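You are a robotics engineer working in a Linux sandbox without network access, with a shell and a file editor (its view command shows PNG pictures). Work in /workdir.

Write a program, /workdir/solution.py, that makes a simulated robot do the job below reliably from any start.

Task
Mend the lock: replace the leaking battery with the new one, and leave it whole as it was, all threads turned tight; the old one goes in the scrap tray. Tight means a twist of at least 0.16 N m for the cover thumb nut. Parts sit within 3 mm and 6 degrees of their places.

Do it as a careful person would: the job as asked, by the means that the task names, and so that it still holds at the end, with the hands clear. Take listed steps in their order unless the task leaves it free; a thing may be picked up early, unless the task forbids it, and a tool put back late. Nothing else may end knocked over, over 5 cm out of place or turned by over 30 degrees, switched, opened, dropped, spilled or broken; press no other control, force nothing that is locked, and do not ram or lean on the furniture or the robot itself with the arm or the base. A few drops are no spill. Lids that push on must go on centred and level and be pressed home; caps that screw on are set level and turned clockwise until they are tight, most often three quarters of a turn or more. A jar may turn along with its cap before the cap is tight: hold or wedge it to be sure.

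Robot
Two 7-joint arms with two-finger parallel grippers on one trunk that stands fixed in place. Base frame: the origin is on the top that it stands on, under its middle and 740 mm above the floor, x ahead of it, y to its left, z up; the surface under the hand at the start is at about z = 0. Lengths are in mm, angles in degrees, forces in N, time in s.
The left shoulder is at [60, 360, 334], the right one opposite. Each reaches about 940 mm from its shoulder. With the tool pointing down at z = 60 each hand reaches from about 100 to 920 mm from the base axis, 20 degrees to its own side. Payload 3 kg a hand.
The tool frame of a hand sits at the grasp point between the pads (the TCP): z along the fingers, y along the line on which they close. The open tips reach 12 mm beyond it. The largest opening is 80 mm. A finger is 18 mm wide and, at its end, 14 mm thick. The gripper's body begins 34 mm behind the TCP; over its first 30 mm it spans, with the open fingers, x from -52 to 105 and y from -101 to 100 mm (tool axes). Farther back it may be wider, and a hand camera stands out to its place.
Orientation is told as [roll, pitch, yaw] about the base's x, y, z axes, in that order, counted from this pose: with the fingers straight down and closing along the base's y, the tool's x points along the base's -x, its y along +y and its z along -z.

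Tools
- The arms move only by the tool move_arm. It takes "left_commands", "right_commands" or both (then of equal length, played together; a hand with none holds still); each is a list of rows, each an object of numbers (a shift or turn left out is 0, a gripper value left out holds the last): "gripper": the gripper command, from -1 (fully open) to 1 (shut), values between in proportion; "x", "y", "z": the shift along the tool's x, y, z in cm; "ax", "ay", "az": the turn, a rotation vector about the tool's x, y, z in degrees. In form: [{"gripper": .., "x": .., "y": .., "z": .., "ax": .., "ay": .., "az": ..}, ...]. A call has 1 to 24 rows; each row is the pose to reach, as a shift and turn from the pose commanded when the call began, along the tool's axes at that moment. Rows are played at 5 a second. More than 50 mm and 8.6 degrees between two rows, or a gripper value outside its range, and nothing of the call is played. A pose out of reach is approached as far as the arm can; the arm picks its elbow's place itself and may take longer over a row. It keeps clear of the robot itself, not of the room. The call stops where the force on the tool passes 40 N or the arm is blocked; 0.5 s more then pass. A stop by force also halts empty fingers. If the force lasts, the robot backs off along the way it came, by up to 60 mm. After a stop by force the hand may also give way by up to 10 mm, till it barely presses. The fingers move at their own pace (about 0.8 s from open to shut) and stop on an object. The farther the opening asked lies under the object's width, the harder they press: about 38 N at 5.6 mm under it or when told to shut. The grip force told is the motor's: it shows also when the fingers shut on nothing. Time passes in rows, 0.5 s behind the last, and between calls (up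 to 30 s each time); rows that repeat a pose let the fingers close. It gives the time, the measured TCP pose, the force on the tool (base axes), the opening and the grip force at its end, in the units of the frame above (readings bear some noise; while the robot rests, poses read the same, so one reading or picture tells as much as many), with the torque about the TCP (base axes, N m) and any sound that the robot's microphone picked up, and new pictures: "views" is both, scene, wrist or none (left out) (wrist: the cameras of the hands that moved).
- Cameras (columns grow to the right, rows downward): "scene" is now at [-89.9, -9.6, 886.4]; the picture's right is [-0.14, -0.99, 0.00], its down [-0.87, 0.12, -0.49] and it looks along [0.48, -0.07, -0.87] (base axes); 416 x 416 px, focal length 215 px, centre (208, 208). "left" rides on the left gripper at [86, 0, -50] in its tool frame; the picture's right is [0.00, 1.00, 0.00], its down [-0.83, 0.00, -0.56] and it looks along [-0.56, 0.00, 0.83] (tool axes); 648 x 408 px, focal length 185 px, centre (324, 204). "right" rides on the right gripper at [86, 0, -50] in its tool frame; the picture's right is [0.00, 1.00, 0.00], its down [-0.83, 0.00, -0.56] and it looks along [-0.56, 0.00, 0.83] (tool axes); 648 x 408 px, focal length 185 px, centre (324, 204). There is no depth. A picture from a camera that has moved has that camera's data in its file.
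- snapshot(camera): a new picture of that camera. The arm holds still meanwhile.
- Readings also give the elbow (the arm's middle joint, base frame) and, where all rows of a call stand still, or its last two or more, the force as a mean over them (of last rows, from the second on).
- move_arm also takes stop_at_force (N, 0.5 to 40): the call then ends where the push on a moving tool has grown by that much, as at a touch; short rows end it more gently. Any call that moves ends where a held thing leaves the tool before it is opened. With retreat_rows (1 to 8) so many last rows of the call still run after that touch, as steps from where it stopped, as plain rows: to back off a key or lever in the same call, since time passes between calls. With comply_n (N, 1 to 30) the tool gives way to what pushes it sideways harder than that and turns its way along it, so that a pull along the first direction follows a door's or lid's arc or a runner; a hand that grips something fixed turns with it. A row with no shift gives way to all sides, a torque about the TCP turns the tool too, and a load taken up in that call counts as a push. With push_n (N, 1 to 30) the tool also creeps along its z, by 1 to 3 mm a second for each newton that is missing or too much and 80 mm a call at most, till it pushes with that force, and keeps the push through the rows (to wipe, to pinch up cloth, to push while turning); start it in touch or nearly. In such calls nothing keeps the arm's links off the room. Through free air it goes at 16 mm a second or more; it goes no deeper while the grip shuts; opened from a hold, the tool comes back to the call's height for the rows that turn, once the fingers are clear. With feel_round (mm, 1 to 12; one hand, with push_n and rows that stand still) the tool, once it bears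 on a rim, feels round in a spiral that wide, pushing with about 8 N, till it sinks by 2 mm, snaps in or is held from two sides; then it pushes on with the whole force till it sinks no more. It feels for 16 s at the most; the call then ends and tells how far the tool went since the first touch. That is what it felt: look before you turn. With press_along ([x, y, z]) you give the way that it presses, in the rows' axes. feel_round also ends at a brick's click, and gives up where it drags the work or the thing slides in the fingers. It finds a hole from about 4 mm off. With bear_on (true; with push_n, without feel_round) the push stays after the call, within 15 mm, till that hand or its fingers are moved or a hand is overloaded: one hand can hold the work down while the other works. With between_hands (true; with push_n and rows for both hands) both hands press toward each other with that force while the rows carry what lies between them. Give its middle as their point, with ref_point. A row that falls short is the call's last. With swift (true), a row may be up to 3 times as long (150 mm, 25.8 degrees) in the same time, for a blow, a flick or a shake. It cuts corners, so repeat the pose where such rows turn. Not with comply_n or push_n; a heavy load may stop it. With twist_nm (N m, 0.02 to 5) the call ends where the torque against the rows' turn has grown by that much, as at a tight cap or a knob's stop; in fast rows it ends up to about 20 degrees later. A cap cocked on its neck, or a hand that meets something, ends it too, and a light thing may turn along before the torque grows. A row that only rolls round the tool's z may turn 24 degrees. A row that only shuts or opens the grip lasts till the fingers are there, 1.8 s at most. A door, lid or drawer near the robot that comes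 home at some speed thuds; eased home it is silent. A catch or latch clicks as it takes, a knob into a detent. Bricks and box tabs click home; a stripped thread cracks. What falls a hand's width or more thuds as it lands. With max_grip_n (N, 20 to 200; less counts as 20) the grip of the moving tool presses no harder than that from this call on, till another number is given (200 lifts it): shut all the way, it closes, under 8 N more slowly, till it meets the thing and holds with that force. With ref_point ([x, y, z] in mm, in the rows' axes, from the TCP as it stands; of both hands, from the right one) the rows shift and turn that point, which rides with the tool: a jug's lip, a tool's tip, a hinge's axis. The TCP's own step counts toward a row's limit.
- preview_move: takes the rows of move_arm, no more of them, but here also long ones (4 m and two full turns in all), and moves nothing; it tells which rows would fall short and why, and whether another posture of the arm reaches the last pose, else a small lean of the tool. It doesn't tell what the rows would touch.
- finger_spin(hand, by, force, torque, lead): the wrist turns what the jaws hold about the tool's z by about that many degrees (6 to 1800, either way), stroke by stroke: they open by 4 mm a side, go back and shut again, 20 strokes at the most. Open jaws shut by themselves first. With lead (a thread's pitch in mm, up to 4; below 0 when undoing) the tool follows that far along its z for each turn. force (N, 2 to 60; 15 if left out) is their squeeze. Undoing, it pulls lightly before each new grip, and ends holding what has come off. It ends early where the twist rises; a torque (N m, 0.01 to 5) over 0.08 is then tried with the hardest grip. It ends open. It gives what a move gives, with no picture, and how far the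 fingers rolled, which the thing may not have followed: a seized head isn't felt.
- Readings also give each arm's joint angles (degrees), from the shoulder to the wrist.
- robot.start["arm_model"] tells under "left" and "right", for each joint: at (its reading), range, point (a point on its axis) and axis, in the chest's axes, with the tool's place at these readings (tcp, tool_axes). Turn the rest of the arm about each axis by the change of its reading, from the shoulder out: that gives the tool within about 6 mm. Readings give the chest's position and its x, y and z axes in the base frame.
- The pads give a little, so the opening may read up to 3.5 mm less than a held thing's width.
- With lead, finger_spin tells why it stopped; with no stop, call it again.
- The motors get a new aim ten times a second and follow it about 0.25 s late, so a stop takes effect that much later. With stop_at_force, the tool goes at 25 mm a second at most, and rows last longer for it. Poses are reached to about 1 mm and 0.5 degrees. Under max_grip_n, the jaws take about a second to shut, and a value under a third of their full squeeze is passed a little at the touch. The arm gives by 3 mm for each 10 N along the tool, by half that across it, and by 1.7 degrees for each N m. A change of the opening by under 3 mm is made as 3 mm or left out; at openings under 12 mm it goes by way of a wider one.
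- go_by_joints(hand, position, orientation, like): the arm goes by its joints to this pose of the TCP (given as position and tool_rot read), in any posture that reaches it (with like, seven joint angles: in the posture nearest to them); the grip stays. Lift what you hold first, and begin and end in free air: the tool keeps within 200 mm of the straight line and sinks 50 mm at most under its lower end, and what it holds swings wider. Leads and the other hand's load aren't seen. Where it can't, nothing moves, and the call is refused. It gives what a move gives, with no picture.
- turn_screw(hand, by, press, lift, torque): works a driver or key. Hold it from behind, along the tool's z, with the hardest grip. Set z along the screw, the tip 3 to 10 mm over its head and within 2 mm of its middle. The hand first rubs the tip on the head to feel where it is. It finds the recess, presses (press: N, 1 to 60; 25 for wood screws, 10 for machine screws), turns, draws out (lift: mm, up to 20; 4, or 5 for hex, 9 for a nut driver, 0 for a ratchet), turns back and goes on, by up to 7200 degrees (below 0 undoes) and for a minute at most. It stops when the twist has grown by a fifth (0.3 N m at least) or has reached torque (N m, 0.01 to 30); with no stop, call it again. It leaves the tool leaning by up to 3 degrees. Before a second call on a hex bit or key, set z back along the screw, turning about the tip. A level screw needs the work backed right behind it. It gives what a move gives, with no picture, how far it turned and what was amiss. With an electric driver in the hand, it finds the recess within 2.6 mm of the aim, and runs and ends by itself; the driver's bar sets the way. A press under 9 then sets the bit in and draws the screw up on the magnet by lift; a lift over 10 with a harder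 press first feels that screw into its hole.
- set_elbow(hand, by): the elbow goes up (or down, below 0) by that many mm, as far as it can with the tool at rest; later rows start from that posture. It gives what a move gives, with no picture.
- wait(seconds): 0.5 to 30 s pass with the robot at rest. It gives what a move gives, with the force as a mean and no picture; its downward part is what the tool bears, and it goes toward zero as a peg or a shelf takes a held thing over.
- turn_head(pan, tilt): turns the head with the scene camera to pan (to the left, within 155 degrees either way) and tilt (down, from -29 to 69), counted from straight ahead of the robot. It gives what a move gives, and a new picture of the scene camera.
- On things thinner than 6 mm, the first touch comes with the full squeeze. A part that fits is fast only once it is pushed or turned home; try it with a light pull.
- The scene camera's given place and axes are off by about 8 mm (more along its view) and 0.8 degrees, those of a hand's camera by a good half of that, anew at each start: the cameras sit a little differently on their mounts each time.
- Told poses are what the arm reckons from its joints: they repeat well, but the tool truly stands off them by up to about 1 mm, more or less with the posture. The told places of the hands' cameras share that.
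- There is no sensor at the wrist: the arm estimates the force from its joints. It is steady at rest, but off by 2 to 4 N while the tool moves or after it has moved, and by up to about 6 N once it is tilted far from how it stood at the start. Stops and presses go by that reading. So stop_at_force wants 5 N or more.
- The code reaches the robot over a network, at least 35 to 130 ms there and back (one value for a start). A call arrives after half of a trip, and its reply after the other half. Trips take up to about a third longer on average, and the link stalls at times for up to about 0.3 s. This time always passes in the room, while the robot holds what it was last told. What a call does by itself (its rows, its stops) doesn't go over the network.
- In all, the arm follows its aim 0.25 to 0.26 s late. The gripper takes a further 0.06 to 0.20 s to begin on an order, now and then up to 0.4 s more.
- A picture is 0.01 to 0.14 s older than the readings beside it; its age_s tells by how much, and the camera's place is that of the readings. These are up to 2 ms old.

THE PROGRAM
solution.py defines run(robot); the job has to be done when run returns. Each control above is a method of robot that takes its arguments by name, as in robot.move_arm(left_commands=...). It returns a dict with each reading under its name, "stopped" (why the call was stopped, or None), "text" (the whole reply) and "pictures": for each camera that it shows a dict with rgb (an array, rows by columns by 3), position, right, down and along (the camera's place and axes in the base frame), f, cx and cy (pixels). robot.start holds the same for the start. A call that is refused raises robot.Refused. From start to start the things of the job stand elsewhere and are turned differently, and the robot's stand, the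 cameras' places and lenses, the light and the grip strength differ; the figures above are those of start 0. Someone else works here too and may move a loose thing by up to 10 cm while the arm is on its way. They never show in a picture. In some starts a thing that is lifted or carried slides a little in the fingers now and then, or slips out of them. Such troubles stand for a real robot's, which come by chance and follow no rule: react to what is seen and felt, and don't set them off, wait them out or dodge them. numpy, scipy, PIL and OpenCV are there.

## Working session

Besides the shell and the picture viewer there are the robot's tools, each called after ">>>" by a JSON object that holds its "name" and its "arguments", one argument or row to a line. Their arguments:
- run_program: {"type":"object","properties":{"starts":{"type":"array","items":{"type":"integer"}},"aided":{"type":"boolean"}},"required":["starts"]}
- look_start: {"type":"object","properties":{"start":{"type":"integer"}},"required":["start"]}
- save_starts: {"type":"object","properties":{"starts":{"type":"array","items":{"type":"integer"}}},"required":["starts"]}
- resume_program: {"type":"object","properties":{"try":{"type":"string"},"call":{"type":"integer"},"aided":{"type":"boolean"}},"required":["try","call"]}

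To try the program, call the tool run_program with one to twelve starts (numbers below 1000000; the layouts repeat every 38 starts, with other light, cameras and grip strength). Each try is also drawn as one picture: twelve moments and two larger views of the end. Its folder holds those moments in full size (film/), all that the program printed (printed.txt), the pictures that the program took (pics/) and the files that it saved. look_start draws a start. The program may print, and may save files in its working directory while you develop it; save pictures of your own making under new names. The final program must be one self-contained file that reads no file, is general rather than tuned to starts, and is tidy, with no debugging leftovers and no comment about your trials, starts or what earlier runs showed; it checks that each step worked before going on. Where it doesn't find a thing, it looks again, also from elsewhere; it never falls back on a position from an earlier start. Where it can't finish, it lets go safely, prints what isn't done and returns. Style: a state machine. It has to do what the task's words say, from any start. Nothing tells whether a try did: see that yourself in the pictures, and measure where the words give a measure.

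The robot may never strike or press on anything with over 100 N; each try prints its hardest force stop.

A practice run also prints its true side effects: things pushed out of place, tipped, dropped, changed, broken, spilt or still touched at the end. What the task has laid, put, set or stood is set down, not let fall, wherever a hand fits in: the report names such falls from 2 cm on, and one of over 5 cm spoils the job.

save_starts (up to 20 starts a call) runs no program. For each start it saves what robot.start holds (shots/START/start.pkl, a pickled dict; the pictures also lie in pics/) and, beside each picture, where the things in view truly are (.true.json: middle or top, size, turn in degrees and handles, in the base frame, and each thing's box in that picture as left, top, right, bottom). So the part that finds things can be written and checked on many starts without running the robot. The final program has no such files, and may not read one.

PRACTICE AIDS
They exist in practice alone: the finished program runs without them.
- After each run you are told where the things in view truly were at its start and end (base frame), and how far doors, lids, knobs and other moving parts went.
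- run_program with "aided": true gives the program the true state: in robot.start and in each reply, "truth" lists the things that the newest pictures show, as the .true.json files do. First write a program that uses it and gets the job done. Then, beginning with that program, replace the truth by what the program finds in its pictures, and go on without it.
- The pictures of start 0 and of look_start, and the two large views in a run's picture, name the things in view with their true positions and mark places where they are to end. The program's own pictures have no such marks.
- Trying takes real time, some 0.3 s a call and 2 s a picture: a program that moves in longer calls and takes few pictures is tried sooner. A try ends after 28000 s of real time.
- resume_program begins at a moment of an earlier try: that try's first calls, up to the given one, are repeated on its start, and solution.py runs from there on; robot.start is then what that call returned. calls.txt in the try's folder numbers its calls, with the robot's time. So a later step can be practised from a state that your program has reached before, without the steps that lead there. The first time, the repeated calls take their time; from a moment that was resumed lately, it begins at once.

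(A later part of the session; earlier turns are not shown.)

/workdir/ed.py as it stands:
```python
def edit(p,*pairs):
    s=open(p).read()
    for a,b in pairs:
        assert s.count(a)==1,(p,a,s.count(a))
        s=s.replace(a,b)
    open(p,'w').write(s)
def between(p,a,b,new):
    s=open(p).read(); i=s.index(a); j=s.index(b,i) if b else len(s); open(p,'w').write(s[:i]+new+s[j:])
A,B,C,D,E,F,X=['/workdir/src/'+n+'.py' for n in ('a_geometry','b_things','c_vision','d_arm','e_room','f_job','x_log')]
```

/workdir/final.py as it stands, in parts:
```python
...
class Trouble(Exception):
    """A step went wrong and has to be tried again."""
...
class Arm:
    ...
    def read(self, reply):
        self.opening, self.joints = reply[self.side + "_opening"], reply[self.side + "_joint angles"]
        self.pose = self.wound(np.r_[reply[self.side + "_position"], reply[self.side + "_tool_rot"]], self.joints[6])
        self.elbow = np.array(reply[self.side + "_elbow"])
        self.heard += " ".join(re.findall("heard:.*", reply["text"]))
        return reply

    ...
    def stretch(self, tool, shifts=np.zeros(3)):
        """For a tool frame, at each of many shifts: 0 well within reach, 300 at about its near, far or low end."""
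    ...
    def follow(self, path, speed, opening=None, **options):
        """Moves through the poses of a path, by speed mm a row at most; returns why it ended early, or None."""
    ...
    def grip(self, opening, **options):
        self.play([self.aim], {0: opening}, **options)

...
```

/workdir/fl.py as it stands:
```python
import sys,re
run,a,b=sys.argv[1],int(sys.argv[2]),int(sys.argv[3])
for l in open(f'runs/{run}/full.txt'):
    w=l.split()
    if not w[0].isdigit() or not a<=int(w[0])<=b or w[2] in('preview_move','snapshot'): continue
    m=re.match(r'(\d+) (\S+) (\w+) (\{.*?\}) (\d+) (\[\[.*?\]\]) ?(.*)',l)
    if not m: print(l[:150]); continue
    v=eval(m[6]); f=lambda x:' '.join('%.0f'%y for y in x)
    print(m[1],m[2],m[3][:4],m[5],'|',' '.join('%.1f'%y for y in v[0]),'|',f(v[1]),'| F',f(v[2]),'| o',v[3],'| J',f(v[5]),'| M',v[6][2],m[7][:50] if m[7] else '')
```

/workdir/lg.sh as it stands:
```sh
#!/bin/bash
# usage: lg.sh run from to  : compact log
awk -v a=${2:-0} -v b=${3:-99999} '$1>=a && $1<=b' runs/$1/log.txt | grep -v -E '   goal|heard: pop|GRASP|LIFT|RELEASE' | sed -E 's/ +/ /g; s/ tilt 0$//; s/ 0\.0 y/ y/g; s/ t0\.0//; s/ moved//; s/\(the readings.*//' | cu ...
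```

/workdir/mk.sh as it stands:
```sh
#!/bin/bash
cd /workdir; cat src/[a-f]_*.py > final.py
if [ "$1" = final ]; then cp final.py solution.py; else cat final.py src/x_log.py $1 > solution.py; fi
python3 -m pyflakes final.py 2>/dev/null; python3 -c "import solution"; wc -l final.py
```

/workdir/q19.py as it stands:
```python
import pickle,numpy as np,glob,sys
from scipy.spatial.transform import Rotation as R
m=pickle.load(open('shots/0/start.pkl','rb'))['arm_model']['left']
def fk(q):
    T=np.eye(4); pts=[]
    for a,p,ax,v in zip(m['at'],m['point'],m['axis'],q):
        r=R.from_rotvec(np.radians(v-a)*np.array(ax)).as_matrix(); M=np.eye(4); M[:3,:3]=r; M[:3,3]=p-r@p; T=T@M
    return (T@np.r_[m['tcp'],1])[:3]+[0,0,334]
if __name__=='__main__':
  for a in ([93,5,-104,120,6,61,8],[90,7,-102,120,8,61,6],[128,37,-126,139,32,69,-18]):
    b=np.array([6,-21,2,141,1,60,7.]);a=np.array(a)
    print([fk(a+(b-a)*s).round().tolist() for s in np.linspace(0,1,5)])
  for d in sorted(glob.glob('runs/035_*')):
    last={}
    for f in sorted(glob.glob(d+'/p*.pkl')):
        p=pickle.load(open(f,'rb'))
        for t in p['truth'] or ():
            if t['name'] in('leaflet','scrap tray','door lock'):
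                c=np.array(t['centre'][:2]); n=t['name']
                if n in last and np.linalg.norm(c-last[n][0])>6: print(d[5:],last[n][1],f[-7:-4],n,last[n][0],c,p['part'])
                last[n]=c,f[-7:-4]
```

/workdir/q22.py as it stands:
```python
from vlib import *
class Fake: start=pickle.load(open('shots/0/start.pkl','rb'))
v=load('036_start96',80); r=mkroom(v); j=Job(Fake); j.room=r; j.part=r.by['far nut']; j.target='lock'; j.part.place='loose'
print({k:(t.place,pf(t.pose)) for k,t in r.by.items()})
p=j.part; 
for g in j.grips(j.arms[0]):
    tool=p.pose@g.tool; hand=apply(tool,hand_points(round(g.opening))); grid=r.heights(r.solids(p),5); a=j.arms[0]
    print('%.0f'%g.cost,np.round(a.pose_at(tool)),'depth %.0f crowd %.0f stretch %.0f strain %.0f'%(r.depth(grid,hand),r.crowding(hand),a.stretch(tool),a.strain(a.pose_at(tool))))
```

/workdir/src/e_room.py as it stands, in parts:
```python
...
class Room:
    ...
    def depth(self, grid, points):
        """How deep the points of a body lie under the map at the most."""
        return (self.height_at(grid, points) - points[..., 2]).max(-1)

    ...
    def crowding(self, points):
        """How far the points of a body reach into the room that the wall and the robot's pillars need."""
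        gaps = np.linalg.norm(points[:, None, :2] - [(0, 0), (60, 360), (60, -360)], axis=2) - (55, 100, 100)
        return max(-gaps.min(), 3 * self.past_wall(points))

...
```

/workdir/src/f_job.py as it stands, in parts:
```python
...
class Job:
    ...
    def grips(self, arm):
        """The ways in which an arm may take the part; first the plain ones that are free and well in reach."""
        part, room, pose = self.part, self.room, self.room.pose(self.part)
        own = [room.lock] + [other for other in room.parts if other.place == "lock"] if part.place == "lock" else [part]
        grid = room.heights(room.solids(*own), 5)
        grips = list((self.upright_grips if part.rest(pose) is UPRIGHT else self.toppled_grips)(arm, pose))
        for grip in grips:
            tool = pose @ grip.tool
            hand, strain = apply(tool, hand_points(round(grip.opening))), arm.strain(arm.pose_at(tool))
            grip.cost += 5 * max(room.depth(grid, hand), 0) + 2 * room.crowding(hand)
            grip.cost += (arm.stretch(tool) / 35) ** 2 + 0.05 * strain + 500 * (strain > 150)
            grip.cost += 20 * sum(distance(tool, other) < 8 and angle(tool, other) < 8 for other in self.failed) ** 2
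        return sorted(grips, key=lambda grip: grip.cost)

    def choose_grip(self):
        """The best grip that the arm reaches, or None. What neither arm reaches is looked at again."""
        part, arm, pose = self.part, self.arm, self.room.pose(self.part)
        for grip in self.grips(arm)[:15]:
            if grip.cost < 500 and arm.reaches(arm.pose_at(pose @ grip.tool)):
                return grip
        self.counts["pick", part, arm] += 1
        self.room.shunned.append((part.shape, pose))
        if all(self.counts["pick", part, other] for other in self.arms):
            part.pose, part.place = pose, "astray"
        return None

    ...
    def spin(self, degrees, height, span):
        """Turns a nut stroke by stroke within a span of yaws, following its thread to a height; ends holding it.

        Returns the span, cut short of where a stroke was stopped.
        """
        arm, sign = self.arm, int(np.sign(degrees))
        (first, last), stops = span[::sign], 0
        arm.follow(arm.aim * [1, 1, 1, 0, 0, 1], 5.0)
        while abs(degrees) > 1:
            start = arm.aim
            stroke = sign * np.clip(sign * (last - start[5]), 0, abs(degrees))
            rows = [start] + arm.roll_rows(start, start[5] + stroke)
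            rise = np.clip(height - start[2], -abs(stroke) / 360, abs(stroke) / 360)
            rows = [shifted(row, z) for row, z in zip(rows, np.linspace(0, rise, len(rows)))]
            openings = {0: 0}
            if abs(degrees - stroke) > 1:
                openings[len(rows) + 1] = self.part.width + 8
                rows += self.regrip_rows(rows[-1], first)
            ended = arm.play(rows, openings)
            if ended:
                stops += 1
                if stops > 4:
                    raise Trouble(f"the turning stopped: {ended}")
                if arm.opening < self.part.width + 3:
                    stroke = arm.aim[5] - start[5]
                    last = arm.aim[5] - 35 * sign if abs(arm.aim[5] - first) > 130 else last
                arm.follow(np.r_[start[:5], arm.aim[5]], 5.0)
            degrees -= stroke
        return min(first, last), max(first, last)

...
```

View /workdir/v/a.png

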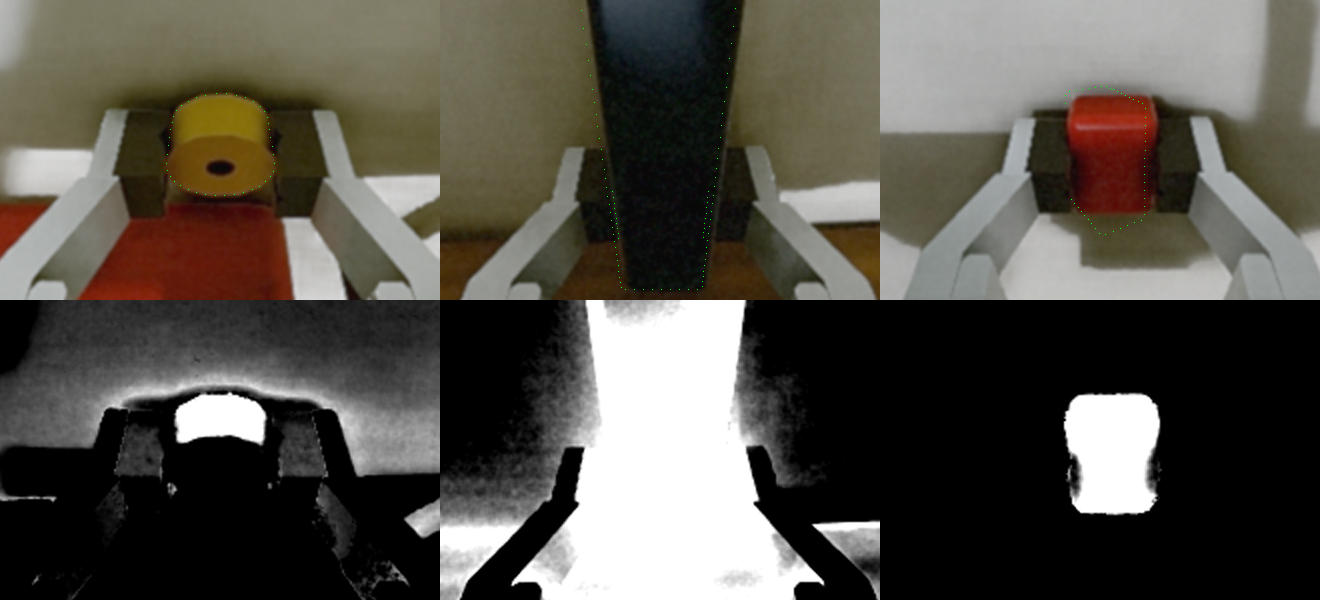

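```bash
cd /workdir && python3 - <<'E'
from ed import *
edit(F,('''            grip.cost += 5 * max(room.depth(grid, hand), 0) + 2 * room.crowding(hand)
''','''            grip.cost += 5 * np.clip(room.depth(grid, hand), 0, 60) + 2 * room.crowding(hand)
'''),
('''            grip.cost += (arm.stretch(tool) / 35) ** 2 + 0.05 * strain + 500 * (strain > 150)
''','''            grip.cost += (arm.stretch(tool) / 35) ** 2 + 0.05 * strain + 800 * (strain > 150)
'''),
('''            if grip.cost < 500 and''','''            if grip.cost < 800 and'''),
('''                stops += 1
                if stops > 4:
                    raise Trouble(f"the turning stopped: {ended}")
                if arm.opening < self.part.width + 3:
                    stroke = arm.aim[5] - start[5]
                    last = arm.aim[5] - 35 * sign if abs(arm.aim[5] - first) > 130 else last
                arm.follow(np.r_[start[:5], arm.aim[5]], 5.0)
''','''                stops += 1 + (abs(arm.aim[5] - start[5]) < 10)
                if stops > 3:
                    raise Trouble(f"the turning stopped: {ended}")
                if arm.opening < self.part.width + 3:
                    stroke = arm.aim[5] - start[5] - 10 * sign
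                    last = arm.aim[5] - 35 * sign if abs(arm.aim[5] - first) > 130 else last
                    arm.grip(self.part.width + 8)
                arm.follow(np.r_[start[:5], arm.aim[5]], 5.0)
'''))
E
./mk.sh; python3 q22.py | tail -3; python3 fl.py 030_start27 346 356 | cut -c1-140;  python3 fl.py 030_start27 415 421 | cut -c1-140
```

```text
1718 final.py
368 [552. 271.  16.   0. -32.  25.] depth 146 crowd 0 stretch 281 strain 80
374 [558. 274.  16.   0.   0.  25.] depth 144 crowd 0 stretch 0 strain 80
375 [ 558.  274.   16.    0.    0. -155.] depth 144 crowd 0 stretch 0 strain 100
346 573.5 move 23 | 206.1 -5.1 91.5 | 0 0 1 | F 0 -0 2 | o 31.7 | J 27 7 38 157 -14 18 79 | M 0.23 
347 579.3 move 23 | 206.2 -4.9 90.7 | 0 0 0 | F -0 0 0 | o 31.7 | J 28 7 37 157 -14 18 79 | M 0.08 
348 585.1 move 23 | 206.3 -4.6 90.2 | 0 -0 1 | F -1 1 0 | o 31.7 | J 28 7 36 157 -15 18 79 | M 0.06 
349 588.0 move 23 | 205.5 -3.7 89.2 | -0 0 -170 | F -1 2 3 | o 22.6 | J -6 18 65 154 -45 24 -69 | M 0.07 stopped in row 10 (left hand): the 
350 588.8 move 1 | 205.5 -3.8 89.2 | -0 0 -170 | F -3 5 2 | o 22.6 | J -6 18 65 154 -45 24 -69 | M 0.09 
351 590.0 move 16 | 205.7 -3.6 89.2 | -0 0 -179 | F 1 -1 0 | o 22.6 | J -8 20 66 154 -47 25 -78 | M 0.25 stopped in row 3 (left hand): the f
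352 590.7 move 1 | 205.7 -3.6 89.3 | -0 0 -179 | F -0 5 2 | o 22.6 | J -8 20 66 154 -47 25 -78 | M 0.2 
353 592.0 move 15 | 205.7 -3.4 89.2 | -0 0 158 | F -1 2 0 | o 22.6 | J -11 23 69 154 -53 28 -97 | M -0.05 stopped in row 4 (left hand): the 
354 593.1 wait 0 | 205.7 -3.4 89.2 | -0 0 158 | F -1 3 3 | o 22.6 | J -11 23 69 154 -53 28 -97 | M -0.07 
355 594.0 move 1 | 205.7 -3.4 89.1 | -0 0 158 | F -0 1 0 | o 35.5 | J -11 23 69 154 -53 28 -97 | M -0.1 
356 595.6 move 5 | 205.8 -3.4 159.9 | -0 0 158 | F 0 1 0 | o 35.5 | J -40 27 102 155 -44 40 -103 | M 0.18 
415 737.7 move 23 | 206.0 -3.1 90.9 | -0 0 0 | F -0 0 1 | o 31.7 | J 34 6 32 157 -11 17 76 | M 0.04 
416 743.8 move 23 | 206.1 -2.9 90.1 | -0 0 -0 | F 1 -0 1 | o 31.7 | J 34 7 32 157 -11 17 76 | M 0.28 
417 747.0 move 23 | 205.6 -2.7 89.2 | -0 0 163 | F 0 3 4 | o 22.6 | J -4 16 63 155 -41 23 -100 | M 0.08 stopped in row 12 (left hand): the f
418 747.8 move 1 | 205.6 -2.7 89.2 | -0 0 163 | F 0 3 4 | o 22.6 | J -4 16 63 155 -41 23 -100 | M 0.06 
419 749.0 move 15 | 205.2 -1.4 90.5 | 0 -0 154 | F 0 0 -4 | o 22.7 | J -6 17 66 155 -42 23 -108 | M 0.11 stopped in row 4 (left hand): the f
420 750.3 move 1 | 205.0 -0.3 88.4 | -0 0 154 | F -3 12 7 | o 22.7 | J -6 17 64 155 -43 23 -107 | M 0.09 
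421 753.9 move 14 | 206.1 -2.6 88.6 | -0 -0 0 | F -0 1 2 | o 31.8 | J 36 7 30 158 -13 17 78 | M 0.08 
```

```bash
cd /workdir && cp -r src old/src_037
```

```text
(no output)
```

>>> {"name": "run_program", "arguments": {
  "starts": [96,102,103,104,105,106,107,108,109,110,111,112],
  "aided": true
}}

```text
start 96: the program ran to its end; ended at 1019 s after 655 calls; force stops 0; side effects: none; picture: runs/037_start96/film.png
truly, at the start (base frame, mm): door lock middle [388.0, -123.0, 48.0], turned -103.0 degrees; new battery middle [274.0, -380.0, 17.0], turned -74.0 degrees; lock cover middle [388.0, -123.0, 55.0], turned -103.0 degrees; door lever middle [432.0, -160.0, 95.0], turned -103.0 degrees; lock scrap top [265.0, 146.0, 4.0], turned -71.0 degrees; leaflet middle [618.0, -84.0, 133.0], turned -91.0 degrees; parts board middle [270.0, -411.0, 4.0], turned -110.0 degrees
truly, at the end (base frame, mm): door lock middle [389.0, -123.0, 48.0], turned -103.0 degrees; lock cover middle [388.0, -123.0, 55.0], turned -103.0 degrees; cover thumb nut middle [414.0, -10.0, 80.0], turned 152.0 degrees; cover thumb nut middle [363.0, -236.0, 80.0], turned 165.0 degrees; thumb turn middle [373.0, -191.0, 85.0], turned -103.0 degrees; door lever middle [434.0, -159.0, 95.0], turned -102.0 degrees; leaking battery middle [266.0, 145.0, 13.0], turned -71.0 degrees; lock scrap top [265.0, 146.0, 4.0], turned -71.0 degrees
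SEAT (far nut): it slipped out of the fingers
SEAT (lever): it slipped out of the fingers
SEAT (lever): it slipped out of the fingers
The lock is whole with its new battery, and the old one lies in the scrap tray.
t 1019.2 calls 655 pics 97

start 102: the program ran to its end; ended at 1031 s after 628 calls; force stops 2, the hardest at 40 N; side effects: none; picture: runs/037_start102/film.png
truly, at the start (base frame, mm): door lock middle [179.0, -120.0, 48.0], turned -99.0 degrees; new battery middle [312.0, -425.0, 17.0], turned 160.0 degrees; lock cover middle [179.0, -120.0, 55.0], turned -99.0 degrees; door lever middle [226.0, -154.0, 95.0], turned -99.0 degrees; lock scrap top [347.0, 164.0, 4.0], turned -127.0 degrees; parts board middle [312.0, -383.0, 4.0], turned -100.0 degrees; leaflet middle [557.0, -222.0, 133.0], turned -77.0 degrees; scrap tray middle [347.0, 164.0, 15.0], turned -127.0 degrees
truly, at the end (base frame, mm): door lock middle [178.0, -120.0, 48.0], turned -99.0 degrees; lock cover middle [179.0, -121.0, 55.0], turned -99.0 degrees; cover thumb nut middle [197.0, -5.0, 80.0], turned -176.0 degrees; cover thumb nut middle [160.0, -234.0, 80.0], turned -160.0 degrees; thumb turn middle [167.0, -189.0, 85.0], turned -99.0 degrees; door lever middle [225.0, -153.0, 95.0], turned -99.0 degrees; leaking battery middle [346.0, 161.0, 13.0], turned 53.0 degrees; lock scrap top [347.0, 164.0, 4.0], turned -127.0 degrees; leaflet middle [557.0, -222.0, 133.0], turned -77.0 degrees
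GRASP (clamp): the fingers did not get it
The lock is whole with its new battery, and the old one lies in the scrap tray.
t 1031.4 calls 628 pics 85

start 103: the program ran to its end; ended at 775 s after 499 calls; force stops 0; side effects: none; picture: runs/037_start103/film.png
truly, at the start (base frame, mm): door lock middle [270.0, -102.0, 48.0], turned -57.0 degrees; new battery middle [302.0, -347.0, 17.0], turned 44.0 degrees; lock cover middle [270.0, -102.0, 55.0], turned -57.0 degrees; cover thumb nut middle [206.0, -5.0, 80.0], turned -57.0 degrees; cover thumb nut middle [334.0, -198.0, 80.0], turned -57.0 degrees; thumb turn middle [309.0, -160.0, 85.0], turned -57.0 degrees; door lever middle [328.0, -95.0, 95.0], turned -57.0 degrees; lock scrap top [345.0, 207.0, 4.0], turned -69.0 degrees; leaflet middle [591.0, -150.0, 133.0], turned -102.0 degrees; parts board middle [325.0, -371.0, 4.0], turned -59.0 degrees; scrap tray middle [345.0, 207.0, 15.0], turned -69.0 degrees
truly, at the end (base frame, mm): door lock middle [268.0, -99.0, 48.0], turned -57.0 degrees; lock cover middle [268.0, -97.0, 55.0], turned -57.0 degrees; cover thumb nut middle [204.0, -2.0, 80.0], turned -116.0 degrees; cover thumb nut middle [332.0, -196.0, 80.0], turned -130.0 degrees; thumb turn middle [306.0, -157.0, 85.0], turned -57.0 degrees; door lever middle [326.0, -92.0, 95.0], turned -57.0 degrees; leaking battery middle [343.0, 209.0, 13.0], turned -69.0 degrees; lock scrap top [345.0, 207.0, 4.0], turned -69.0 degrees; leaflet middle [591.0, -150.0, 133.0], turned -102.0 degrees
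The lock is whole with its new battery, and the old one lies in the scrap tray.
t 775.2 calls 499 pics 73

start 104: the program ran to its end; ended at 848 s after 518 calls; force stops 0; side effects: none; picture: runs/037_start104/film.png
truly, at the start (base frame, mm): door lock middle [242.0, -94.0, 48.0], turned -94.0 degrees; new battery middle [261.0, -431.0, 16.0], turned 164.0 degrees; lock cover middle [242.0, -94.0, 55.0], turned -94.0 degrees; door lever middle [292.0, -123.0, 95.0], turned -94.0 degrees; lock scrap top [237.0, 177.0, 4.0], turned -109.0 degrees; leaflet middle [550.0, -123.0, 133.0], turned -88.0 degrees
truly, at the end (base frame, mm): door lock middle [241.0, -94.0, 48.0], turned -93.0 degrees; lock cover middle [241.0, -94.0, 55.0], turned -94.0 degrees; cover thumb nut middle [248.0, 22.0, 80.0], turned 178.0 degrees; cover thumb nut middle [235.0, -209.0, 80.0], turned -174.0 degrees; thumb turn middle [237.0, -163.0, 85.0], turned -93.0 degrees; door lever middle [291.0, -122.0, 95.0], turned -93.0 degrees; leaking battery middle [236.0, 179.0, 13.0], turned 71.0 degrees; lock scrap top [237.0, 177.0, 4.0], turned -109.0 degrees
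The lock is whole with its new battery, and the old one lies in the scrap tray.
t 848.0 calls 518 pics 73

start 105: the program ran to its end; ended at 849 s after 507 calls; force stops 1, the hardest at 40 N; side effects: none; picture: runs/037_start105/film.png
truly, at the start (base frame, mm): door lock middle [294.0, -61.0, 48.0], turned -112.0 degrees; new battery middle [287.0, -290.0, 17.0], turned 87.0 degrees; lock cover middle [294.0, -61.0, 55.0], turned -112.0 degrees; cover thumb nut middle [337.0, 46.0, 80.0], turned -112.0 degrees; door lever middle [332.0, -105.0, 95.0], turned -112.0 degrees; lock scrap top [264.0, 210.0, 4.0], turned -78.0 degrees; leaflet middle [577.0, -186.0, 133.0], turned -91.0 degrees; parts board middle [224.0, -330.0, 4.0], turned -119.0 degrees
truly, at the end (base frame, mm): door lock middle [293.0, -60.0, 48.0], turned -112.0 degrees; lock cover middle [292.0, -61.0, 55.0], turned -112.0 degrees; cover thumb nut middle [336.0, 47.0, 80.0], turned -156.0 degrees; cover thumb nut middle [250.0, -168.0, 80.0], turned 174.0 degrees; thumb turn middle [267.0, -125.0, 85.0], turned -112.0 degrees; door lever middle [331.0, -104.0, 95.0], turned -112.0 degrees; leaking battery middle [264.0, 209.0, 13.0], turned 101.0 degrees; lock scrap top [264.0, 210.0, 4.0], turned -78.0 degrees; leaflet middle [577.0, -186.0, 133.0], turned -91.0 degrees
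The lock is whole with its new battery, and the old one lies in the scrap tray.
t 848.6 calls 507 pics 73

start 106: the program ran to its end; ended at 906 s after 567 calls; force stops 0; side effects: none; picture: runs/037_start106/film.png
truly, at the start (base frame, mm): door lock middle [262.0, -101.0, 48.0], turned -92.0 degrees; new battery middle [249.0, -414.0, 17.0], turned -162.0 degrees; lock cover middle [262.0, -101.0, 55.0], turned -92.0 degrees; door lever middle [313.0, -128.0, 95.0], turned -92.0 degrees; lock scrap top [348.0, 186.0, 4.0], turned -58.0 degrees; leaflet middle [529.0, -240.0, 133.0], turned -97.0 degrees; scrap tray middle [348.0, 186.0, 15.0], turned -58.0 degrees; parts board middle [239.0, -380.0, 4.0], turned -116.0 degrees
truly, at the end (base frame, mm): door lock middle [262.0, -100.0, 48.0], turned -91.0 degrees; lock cover middle [261.0, -100.0, 55.0], turned -91.0 degrees; cover thumb nut middle [264.0, 15.0, 80.0], turned -163.0 degrees; cover thumb nut middle [259.0, -216.0, 80.0], turned -150.0 degrees; thumb turn middle [260.0, -170.0, 85.0], turned -91.0 degrees; door lever middle [313.0, -128.0, 95.0], turned -92.0 degrees; leaking battery middle [347.0, 187.0, 13.0], turned -57.0 degrees; lock scrap top [348.0, 186.0, 4.0], turned -58.0 degrees; leaflet middle [529.0, -240.0, 133.0], turned -97.0 degrees
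LAY (new battery): it slipped out of the fingers
SEAT (cover): it slipped out of the fingers
The lock is whole with its new battery, and the old one lies in the scrap tray.
t 906.2 calls 567 pics 89

start 107: the program ran to its end; ended at 797 s after 483 calls; force stops 2, the hardest at 40 N; side effects: none; picture: runs/037_start107/film.png
truly, at the start (base frame, mm): door lock middle [228.0, -105.0, 48.0], turned -51.0 degrees; new battery middle [252.0, -456.0, 16.0], turned -31.0 degrees; lock cover middle [228.0, -105.0, 55.0], turned -51.0 degrees; cover thumb nut middle [155.0, -15.0, 80.0], turned -51.0 degrees; cover thumb nut middle [300.0, -196.0, 80.0], turned -51.0 degrees; thumb turn middle [272.0, -160.0, 85.0], turned -51.0 degrees; door lever middle [285.0, -93.0, 95.0], turned -51.0 degrees; lock scrap top [345.0, 171.0, 4.0], turned -119.0 degrees; leaflet middle [546.0, -170.0, 133.0], turned -81.0 degrees; parts board middle [311.0, -399.0, 4.0], turned -104.0 degrees; scrap tray middle [345.0, 171.0, 15.0], turned -119.0 degrees
truly, at the end (base frame, mm): door lock middle [228.0, -103.0, 48.0], turned -52.0 degrees; lock cover middle [229.0, -104.0, 55.0], turned -52.0 degrees; cover thumb nut middle [156.0, -12.0, 80.0], turned -126.0 degrees; cover thumb nut middle [300.0, -194.0, 80.0], turned -133.0 degrees; thumb turn middle [272.0, -158.0, 85.0], turned -52.0 degrees; door lever middle [285.0, -92.0, 95.0], turned -52.0 degrees; leaking battery middle [347.0, 172.0, 13.0], turned 61.0 degrees; lock scrap top [345.0, 171.0, 4.0], turned -119.0 degrees; leaflet middle [546.0, -170.0, 133.0], turned -81.0 degrees
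The lock is whole with its new battery, and the old one lies in the scrap tray.
t 797.2 calls 483 pics 73

start 108: the program ran to its end; ended at 1502 s after 805 calls; force stops 0; side effects: none; picture: runs/037_start108/film.png
truly, at the start (base frame, mm): door lock middle [232.0, -104.0, 48.0], turned -54.0 degrees; new battery middle [315.0, -356.0, 17.0], turned 171.0 degrees; lock cover middle [232.0, -104.0, 55.0], turned -54.0 degrees; door lever middle [289.0, -95.0, 95.0], turned -54.0 degrees; lock scrap top [249.0, 151.0, 4.0], turned -98.0 degrees; parts board middle [279.0, -390.0, 4.0], turned -90.0 degrees; leaflet middle [574.0, -118.0, 133.0], turned -102.0 degrees
truly, at the end (base frame, mm): door lock middle [232.0, -103.0, 48.0], turned -54.0 degrees; lock cover middle [231.0, -103.0, 55.0], turned -54.0 degrees; cover thumb nut middle [164.0, -10.0, 80.0], turned -38.0 degrees; cover thumb nut middle [300.0, -197.0, 80.0], turned -111.0 degrees; thumb turn middle [273.0, -160.0, 85.0], turned -54.0 degrees; door lever middle [290.0, -95.0, 95.0], turned -55.0 degrees; leaking battery middle [248.0, 150.0, 13.0], turned 82.0 degrees; lock scrap top [249.0, 151.0, 4.0], turned -98.0 degrees
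REACH (old battery): the old battery is not where it should be
SEAT (cover): it slipped out of the fingers
GRASP (cover): the fingers did not get it
The lock is whole with its new battery, and the old one lies in the scrap tray.
t 1502.1 calls 805 pics 141

start 109: the program ran to its end; ended at 850 s after 506 calls; force stops 0; side effects: none; picture: runs/037_start109/film.png
truly, at the start (base frame, mm): door lock middle [282.0, -101.0, 48.0], turned -129.0 degrees; new battery middle [304.0, -443.0, 14.0], turned -174.0 degrees; lock cover middle [282.0, -101.0, 55.0], turned -129.0 degrees; cover thumb nut middle [355.0, -11.0, 80.0], turned -129.0 degrees; cover thumb nut middle [210.0, -192.0, 80.0], turned -129.0 degrees; door lever middle [306.0, -154.0, 95.0], turned -129.0 degrees; lock scrap top [267.0, 154.0, 4.0], turned -105.0 degrees; leaflet middle [608.0, -177.0, 133.0], turned -95.0 degrees; parts board middle [329.0, -361.0, 4.0], turned -95.0 degrees; scrap tray middle [267.0, 154.0, 15.0], turned -105.0 degrees
truly, at the end (base frame, mm): door lock middle [282.0, -99.0, 48.0], turned -128.0 degrees; lock cover middle [282.0, -99.0, 55.0], turned -128.0 degrees; cover thumb nut middle [354.0, -8.0, 80.0], turned 155.0 degrees; cover thumb nut middle [210.0, -190.0, 80.0], turned 155.0 degrees; thumb turn middle [239.0, -154.0, 85.0], turned -128.0 degrees; door lever middle [306.0, -152.0, 95.0], turned -128.0 degrees; leaking battery middle [266.0, 153.0, 13.0], turned 75.0 degrees; lock scrap top [267.0, 154.0, 4.0], turned -105.0 degrees; leaflet middle [608.0, -177.0, 133.0], turned -95.0 degrees
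The lock is whole with its new battery, and the old one lies in the scrap tray.
t 849.9 calls 506 pics 73

start 110: the program ran to its end; ended at 863 s after 516 calls; force stops 0; side effects: none; picture: runs/037_start110/film.png
truly, at the start (base frame, mm): door lock middle [290.0, -121.0, 48.0], turned -125.0 degrees; new battery middle [276.0, -367.0, 16.0], turned 1.0 degrees; lock cover middle [290.0, -121.0, 55.0], turned -125.0 degrees; cover thumb nut middle [356.0, -26.0, 80.0], turned -125.0 degrees; door lever middle [317.0, -172.0, 95.0], turned -125.0 degrees; lock scrap top [315.0, 160.0, 4.0], turned -68.0 degrees; leaflet middle [571.0, -156.0, 133.0], turned -90.0 degrees; parts board middle [344.0, -387.0, 4.0], turned -62.0 degrees; scrap tray middle [315.0, 160.0, 15.0], turned -68.0 degrees
truly, at the end (base frame, mm): door lock middle [289.0, -120.0, 48.0], turned -125.0 degrees; lock cover middle [289.0, -121.0, 55.0], turned -125.0 degrees; cover thumb nut middle [355.0, -25.0, 80.0], turned 164.0 degrees; cover thumb nut middle [223.0, -215.0, 80.0], turned 160.0 degrees; thumb turn middle [249.0, -178.0, 85.0], turned -125.0 degrees; door lever middle [317.0, -171.0, 95.0], turned -125.0 degrees; leaking battery middle [315.0, 159.0, 13.0], turned -68.0 degrees; lock scrap top [315.0, 160.0, 4.0], turned -68.0 degrees; leaflet middle [571.0, -156.0, 133.0], turned -90.0 degrees; parts board middle [344.0, -387.0, 4.0], turned -62.0 degrees
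The lock is whole with its new battery, and the old one lies in the scrap tray.
t 863.4 calls 516 pics 78

start 111: the program ran to its end; ended at 836 s after 513 calls; force stops 0; side effects: none; picture: runs/037_start111/film.png
truly, at the start (base frame, mm): door lock middle [273.0, -104.0, 48.0], turned -92.0 degrees; new battery middle [339.0, -428.0, 17.0], turned 79.0 degrees; lock cover middle [273.0, -104.0, 55.0], turned -92.0 degrees; door lever middle [324.0, -132.0, 95.0], turned -92.0 degrees; lock scrap top [328.0, 164.0, 4.0], turned -106.0 degrees; leaflet middle [555.0, -144.0, 133.0], turned -81.0 degrees; parts board middle [319.0, -398.0, 4.0], turned -111.0 degrees; scrap tray middle [328.0, 164.0, 15.0], turned -106.0 degrees
truly, at the end (base frame, mm): door lock middle [274.0, -103.0, 48.0], turned -92.0 degrees; lock cover middle [274.0, -103.0, 55.0], turned -92.0 degrees; cover thumb nut middle [278.0, 13.0, 80.0], turned 139.0 degrees; cover thumb nut middle [269.0, -219.0, 80.0], turned -172.0 degrees; thumb turn middle [271.0, -173.0, 85.0], turned -92.0 degrees; door lever middle [324.0, -131.0, 95.0], turned -92.0 degrees; leaking battery middle [329.0, 165.0, 13.0], turned -106.0 degrees; lock scrap top [328.0, 164.0, 4.0], turned -106.0 degrees; leaflet middle [555.0, -144.0, 133.0], turned -81.0 degrees
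The lock is whole with its new battery, and the old one lies in the scrap tray.
t 836.2 calls 513 pics 73

start 112: the program ran to its end; ended at 846 s after 513 calls; force stops 0; side effects: none; picture: runs/037_start112/film.png
truly, at the start (base frame, mm): door lock middle [231.0, -171.0, 48.0], turned -73.0 degrees; new battery middle [246.0, -502.0, 17.0], turned -32.0 degrees; lock cover middle [231.0, -171.0, 55.0], turned -73.0 degrees; cover thumb nut middle [264.0, -282.0, 80.0], turned -73.0 degrees; thumb turn middle [251.0, -238.0, 85.0], turned -73.0 degrees; door lever middle [288.0, -181.0, 95.0], turned -73.0 degrees; lock scrap top [282.0, 108.0, 4.0], turned -81.0 degrees; leaflet middle [539.0, -272.0, 133.0], turned -90.0 degrees; parts board middle [247.0, -473.0, 4.0], turned -98.0 degrees
truly, at the end (base frame, mm): door lock middle [231.0, -168.0, 48.0], turned -73.0 degrees; lock cover middle [231.0, -167.0, 55.0], turned -74.0 degrees; cover thumb nut middle [198.0, -57.0, 80.0], turned -151.0 degrees; cover thumb nut middle [265.0, -279.0, 80.0], turned -153.0 degrees; thumb turn middle [252.0, -235.0, 85.0], turned -74.0 degrees; door lever middle [289.0, -178.0, 95.0], turned -74.0 degrees; leaking battery middle [282.0, 109.0, 13.0], turned -81.0 degrees; lock scrap top [282.0, 108.0, 4.0], turned -81.0 degrees; leaflet middle [539.0, -272.0, 133.0], turned -90.0 degrees
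The lock is whole with its new battery, and the old one lies in the scrap tray.
t 845.8 calls 513 pics 73
```

```bash
cd /workdir; t=$(grep 'TROUBLE' runs/037_start108/log.txt | head -1 | awk '{print $1}'); W=125 ./lg.sh 037_start108 $(python3 -c "print($t-8)") | grep -v -E 'lock \(|settle lock|FIND|RECOVER|refit p[0-9]+ lock|range|touch' | awk 'NR<=75'; grep -h leant runs/03[67]*/full.txt | cut -c1-250; sed -i 's/035_\*/03[67]_*/' q19.py; python3 q19.py | tail -n +4
```

```text
 444.6 #254 REACH old battery r
 449.9 #258 refit p42 clamp 0.91 (0.7 -2.4 y-0.2) ERR 1.8 -2.5 y0.0
 449.9 #258 refit p42 old battery 0.13 (-9.5 -0.4 y-2.6) ERR -9.8 -1.9 y-3.1
 449.9 #258 TROUBLE the old battery is not where it should be
 491.0 #288 recog p48 3 old battery None False 19.1s
 523.0 #301 recog p51 3 old battery (201.3 -67.0 39.6 y-53.9 t13.0) 0.54 25.3s
 559.2 #312 recog p54 3 old battery None False 12.7s
 582.7 #323 recog p57 3 old battery None False 22.2s
 616.0 #335 recog p60 3 old battery (204.0 -64.2 40.6 y-54.5 t3.2) 0.7 22.2s
 650.6 #347 recog p63 3 old battery None False 13.4s
 674.8 #358 recog p66 3 old battery None False 25.4s
 711.5 #370 recog p69 3 old battery (203.7 -64.0 41.7 y-54.4 t1.4) 0.63 25.5s
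 749.5 #382 recog p72 3 old battery None False 13.6s
 773.9 #393 recog p75 3 old battery (198.0 -67.6 45.9 y-54.2 t13.7) 0.51 22.5s
 807.2 #404 recog p78 3 old battery None False 12.6s
 830.6 #415 recog p81 3 old battery (197.6 -68.0 47.3 y-54.8 t12.4) 0.51 20.6s
 862.1 #426 recog p84 3 old battery None False 15.8s
 888.8 #437 recog p87 3 old battery (197.7 -68.0 46.4 y-55.1 t12.0) 0.64 24.2s
 933.2 #452 recog p90 3 old battery (204.4 -65.3 40.4 y-53.5 t7.6) 0.5 12.7s
 933.2 #452 settle old battery loose t8 ERR 0.5 0.2 -0.6 y0.5
 960.0 #457 REACH old battery r
 960.0 #458 grip c57 [203, -67, 58, -4, 14, 126] rest t0
 969.2 #464 refit p91 clamp 0.79 (0.2 -2.1 y-0.4) ERR 1.4 -2.3 y-0.1
 969.2 #464 refit p91 old battery 0.62 (-1.8 1.8 -0.3 y-0.8 t0.1) ERR -1.3 2.0 -0.6 y-0.4
 974.9 #468 held p92 0.41 d -3.1 3.3 a-2.6 op 29.8 ERR -2.2 0.7 -0.6 y0.8
 977.1 #469 LAY old battery r
 981.6 #473 held p93 0.65 d 1.3 -3.1 a4.1 op 29.8 ERR -4.5 -0.5 -0.4 y0.5 tilt 5
 989.6 #478 refit p94 scrap tray 0.52 (1.5 -0.9 y1.3) ERR -0.5 1.0 y0.9
 989.6 #478 refit p94 old battery 0.58 (2.6 -0.6 y-0.7) ERR -1.3 -0.2 y-0.1
 989.6 #478 REACH old battery r
 997.9 #483 refit p95 old battery 0.80 (0.3 0.5 y-0.4) ERR -1.0 0.4 y-0.5
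1003.4 #487 held p96 0.42 d -1.5 0.5 a-0.3 op 29.6 ERR -1.5 0.0 0.2 y-0.6
1005.1 #488 DISCARD old battery r
1008.8 #492 refit p97 scrap tray 0.91 (-0.2 0.8 y-0.1) ERR 1.2 -0.7 y-0.5
1008.8 #492 held p97 0.80 d -0.3 1.4 a-0.9 op 29.6 ERR -0.3 -0.0 0.8 y-0.7
1016.3 #497 refit p98 near nut 1.00 (-1.5 -0.8 y0.0) ERR -2.1 -1.5 y-5.8
1016.3 #497 refit p98 scrap tray 0.99 (-0.0 0.2 y0.1) ERR 1.2 -0.9 y-0.4
1016.3 #497 refit p98 old battery 0.85 (-2.0 1.0 y0.2) ERR -1.7 0.7 0.4 y-0.6
1027.9 #503 REACH new battery l
1034.8 #508 refit p99 cover 0.92 (1.1 1.9 y0.2) ERR 0.9 0.9 y-0.5
1034.8 #508 refit p99 new battery 0.98 (0.6 0.0 y-0.1) ERR -0.4 0.0 y-0.6
1040.3 #512 held p100 0.77 d -1.0 -0.1 a-0.6 op 29.4 ERR -0.7 0.3 y0.1
1041.8 #513 SEAT new battery l
1047.0 #517 held p101 0.90 d 1.3 -0.3 a0.1 op 29.4 ERR 1.2 0.5 0.4 y0.2
1051.7 #520 FASTEN new battery l
1054.3 #523 refit p102 new battery 1.00 (0.7 -0.6 y-0.2) ERR 0.8 -0.9 -0.0 y-0.6
1054.3 #523 REACH clamp l
1058.2 #527 refit p103 clamp 1.00 (-0.1 -0.0 y-0.7) ERR 1.0 -0.2 y-0.4
1064.0 #531 held p104 0.80 d 0.0 0.3 a-0.0 op 49.1 ERR 1.0 0.9 0.1 y-0.7
1065.4 #532 SEAT clamp l
1069.2 #538 held p105 0.70 d -0.0 1.3 a0.0 op 49.1 ERR 1.5 -0.1 0.6 y-0.6
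1079.2 #542 FEEL [219.5, -87.1, 72.2]
1079.2 #542 FASTEN clamp l
1081.9 #545 refit p106 clamp 0.79 (-1.9 -0.8 y0.5) ERR 1.7 -1.2 -0.0 y0.1
1081.9 #545 REACH cover l
1086.9 #549 refit p107 cover 0.95 (0.2 0.0 y-0.0) ERR -0.0 -0.9 y-0.7
1092.8 #553 held p108 0.98 d 0.2 -0.1 a-0.0 op 58.0 ERR -0.2 0.3 0.1 y-0.8
1094.3 #554 SEAT cover l
1097.2 #557 ! move_arm stopped in row 9 (left hand): the held thing left the tool; the commanded pose is now the measured one
1097.2 #557 TROUBLE it slipped out of the fingers
1128.5 #584 recog p114 3 cover (401.3 311.0 -0.2 y-26.5 t0.3) 0.86 6.2s
1128.5 #584 settle cover table t0 ERR 0.2 0.2 y-0.5
1128.5 #584 REACH cover l
1138.2 #588 refit p115 lever 0.64 (-0.8 0.9 y0.2) ERR -1.5 0.7 y-0.8
1138.2 #588 refit p115 cover 0.97 (-0.9 -0.6 y-0.0) ERR -0.7 -0.4 y-0.5
1143.1 #591 TROUBLE the fingers did not get it
1185.5 #621 recog p121 3 cover (457.7 263.7 -0.1 y-26.3 t0.9) 0.81 7.6s
1185.5 #621 settle cover table t0 ERR -0.1 -0.4 y-0.3
1185.5 #621 REACH cover l
1198.4 #625 refit p122 lever 0.63 (-0.2 1.2 y0.2) ERR -0.8 1.0 y-0.9
1198.4 #625 refit p122 thumb turn 0.77 (1.3 -1.5 y-3.7) ERR 0.4 -1.1 y-4.3
1198.4 #625 refit p122 cover 0.97 (-0.1 0.2 y-0.1) ERR -0.2 -0.2 y-0.4
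1204.6 #629 held p123 0.99 d 1.0 -0.0 a0.2 op 58.0 ERR 0.7 0.5 y-0.5
1206.4 #630 SEAT cover l
1213.2 #635 held p124 0.96 d 0.3 1.4 a0.1 op 57.8 ERR 0.8 0.2 2.3 y0.2
036_start91 030 031 door lock [211. -94.] [206. -75.] near nut
036_start91 089 094 leaflet [570.  11.] [579.  -4.] thumb turn
```

```bash
cd /workdir && cat > q23.py <<'E'
import glob,re,numpy as np
out=[]
for d in sorted(glob.glob('runs/03[5-7]_*')):
    log=open(d+'/log.txt').read(); full={}
    for l in open(d+'/full.txt'):
        m=re.match(r'(\d+) (\S+) move_arm (\{.*?\}) (\d+) (\[\[.*?\]\])',l)
        if m: full[int(m[1])]=(int(m[4]),eval(m[5]))
    for m in re.finditer(r'#(\d+) FASTEN (\w+ nut).*?#(\d+) (RELEASE|RECOVER)',log,re.S):
        rows=[full[i][1] for i in range(int(m[1])+1,int(m[3])+1) if i in full and full[i][0]==1 and full[i][1][3]<26][2:]
        M=np.array([r[6][2] for r in rows]); o=[r[3] for r in rows]
        out.append((round(float(M[-9:].max()-np.median(M[:-6] if len(M)>8 else M[:2])),2),round(float(M[-9:].max()),2),len(M),round(rows[-1][0][2],1),d[5:],m[2]))
out.sort(); print(len(out)); print(*out[:8],sep='\n'); print('median',out[len(out)//2],'max',out[-1])
E
python3 q23.py
```

```text
70
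(0.28, 0.24, 40, 88.8, '035_start89', 'far nut')
(0.28, 0.35, 24, 88.4, '037_start108', 'near nut')
(0.29, 0.3, 24, 87.2, '036_start99', 'far nut')
(0.3, 0.25, 25, 88.0, '037_start96', 'far nut')
(0.32, 0.41, 25, 87.4, '037_start110', 'near nut')
(0.33, 0.29, 24, 87.5, '035_start62', 'near nut')
(0.33, 0.31, 24, 88.2, '036_start90', 'near nut')
(0.33, 0.43, 26, 88.5, '036_start92', 'far nut')
median (0.42, 0.39, 25, 87.5, '037_start103', 'near nut') max (0.61, 0.54, 24, 87.5, '035_start70', 'far nut')
```

```bash
cd /workdir && ./mk.sh final && wc -l solution.py && awk 'length>120{print FILENAME": "FNR}' solution.py; grep -n -i -E "open\(|pickle|truth|debug|TODO|trial|start [0-9]" solution.py; diff -r src old/src_037 && echo same
```

```text
1718 final.py
1718 solution.py
same
```

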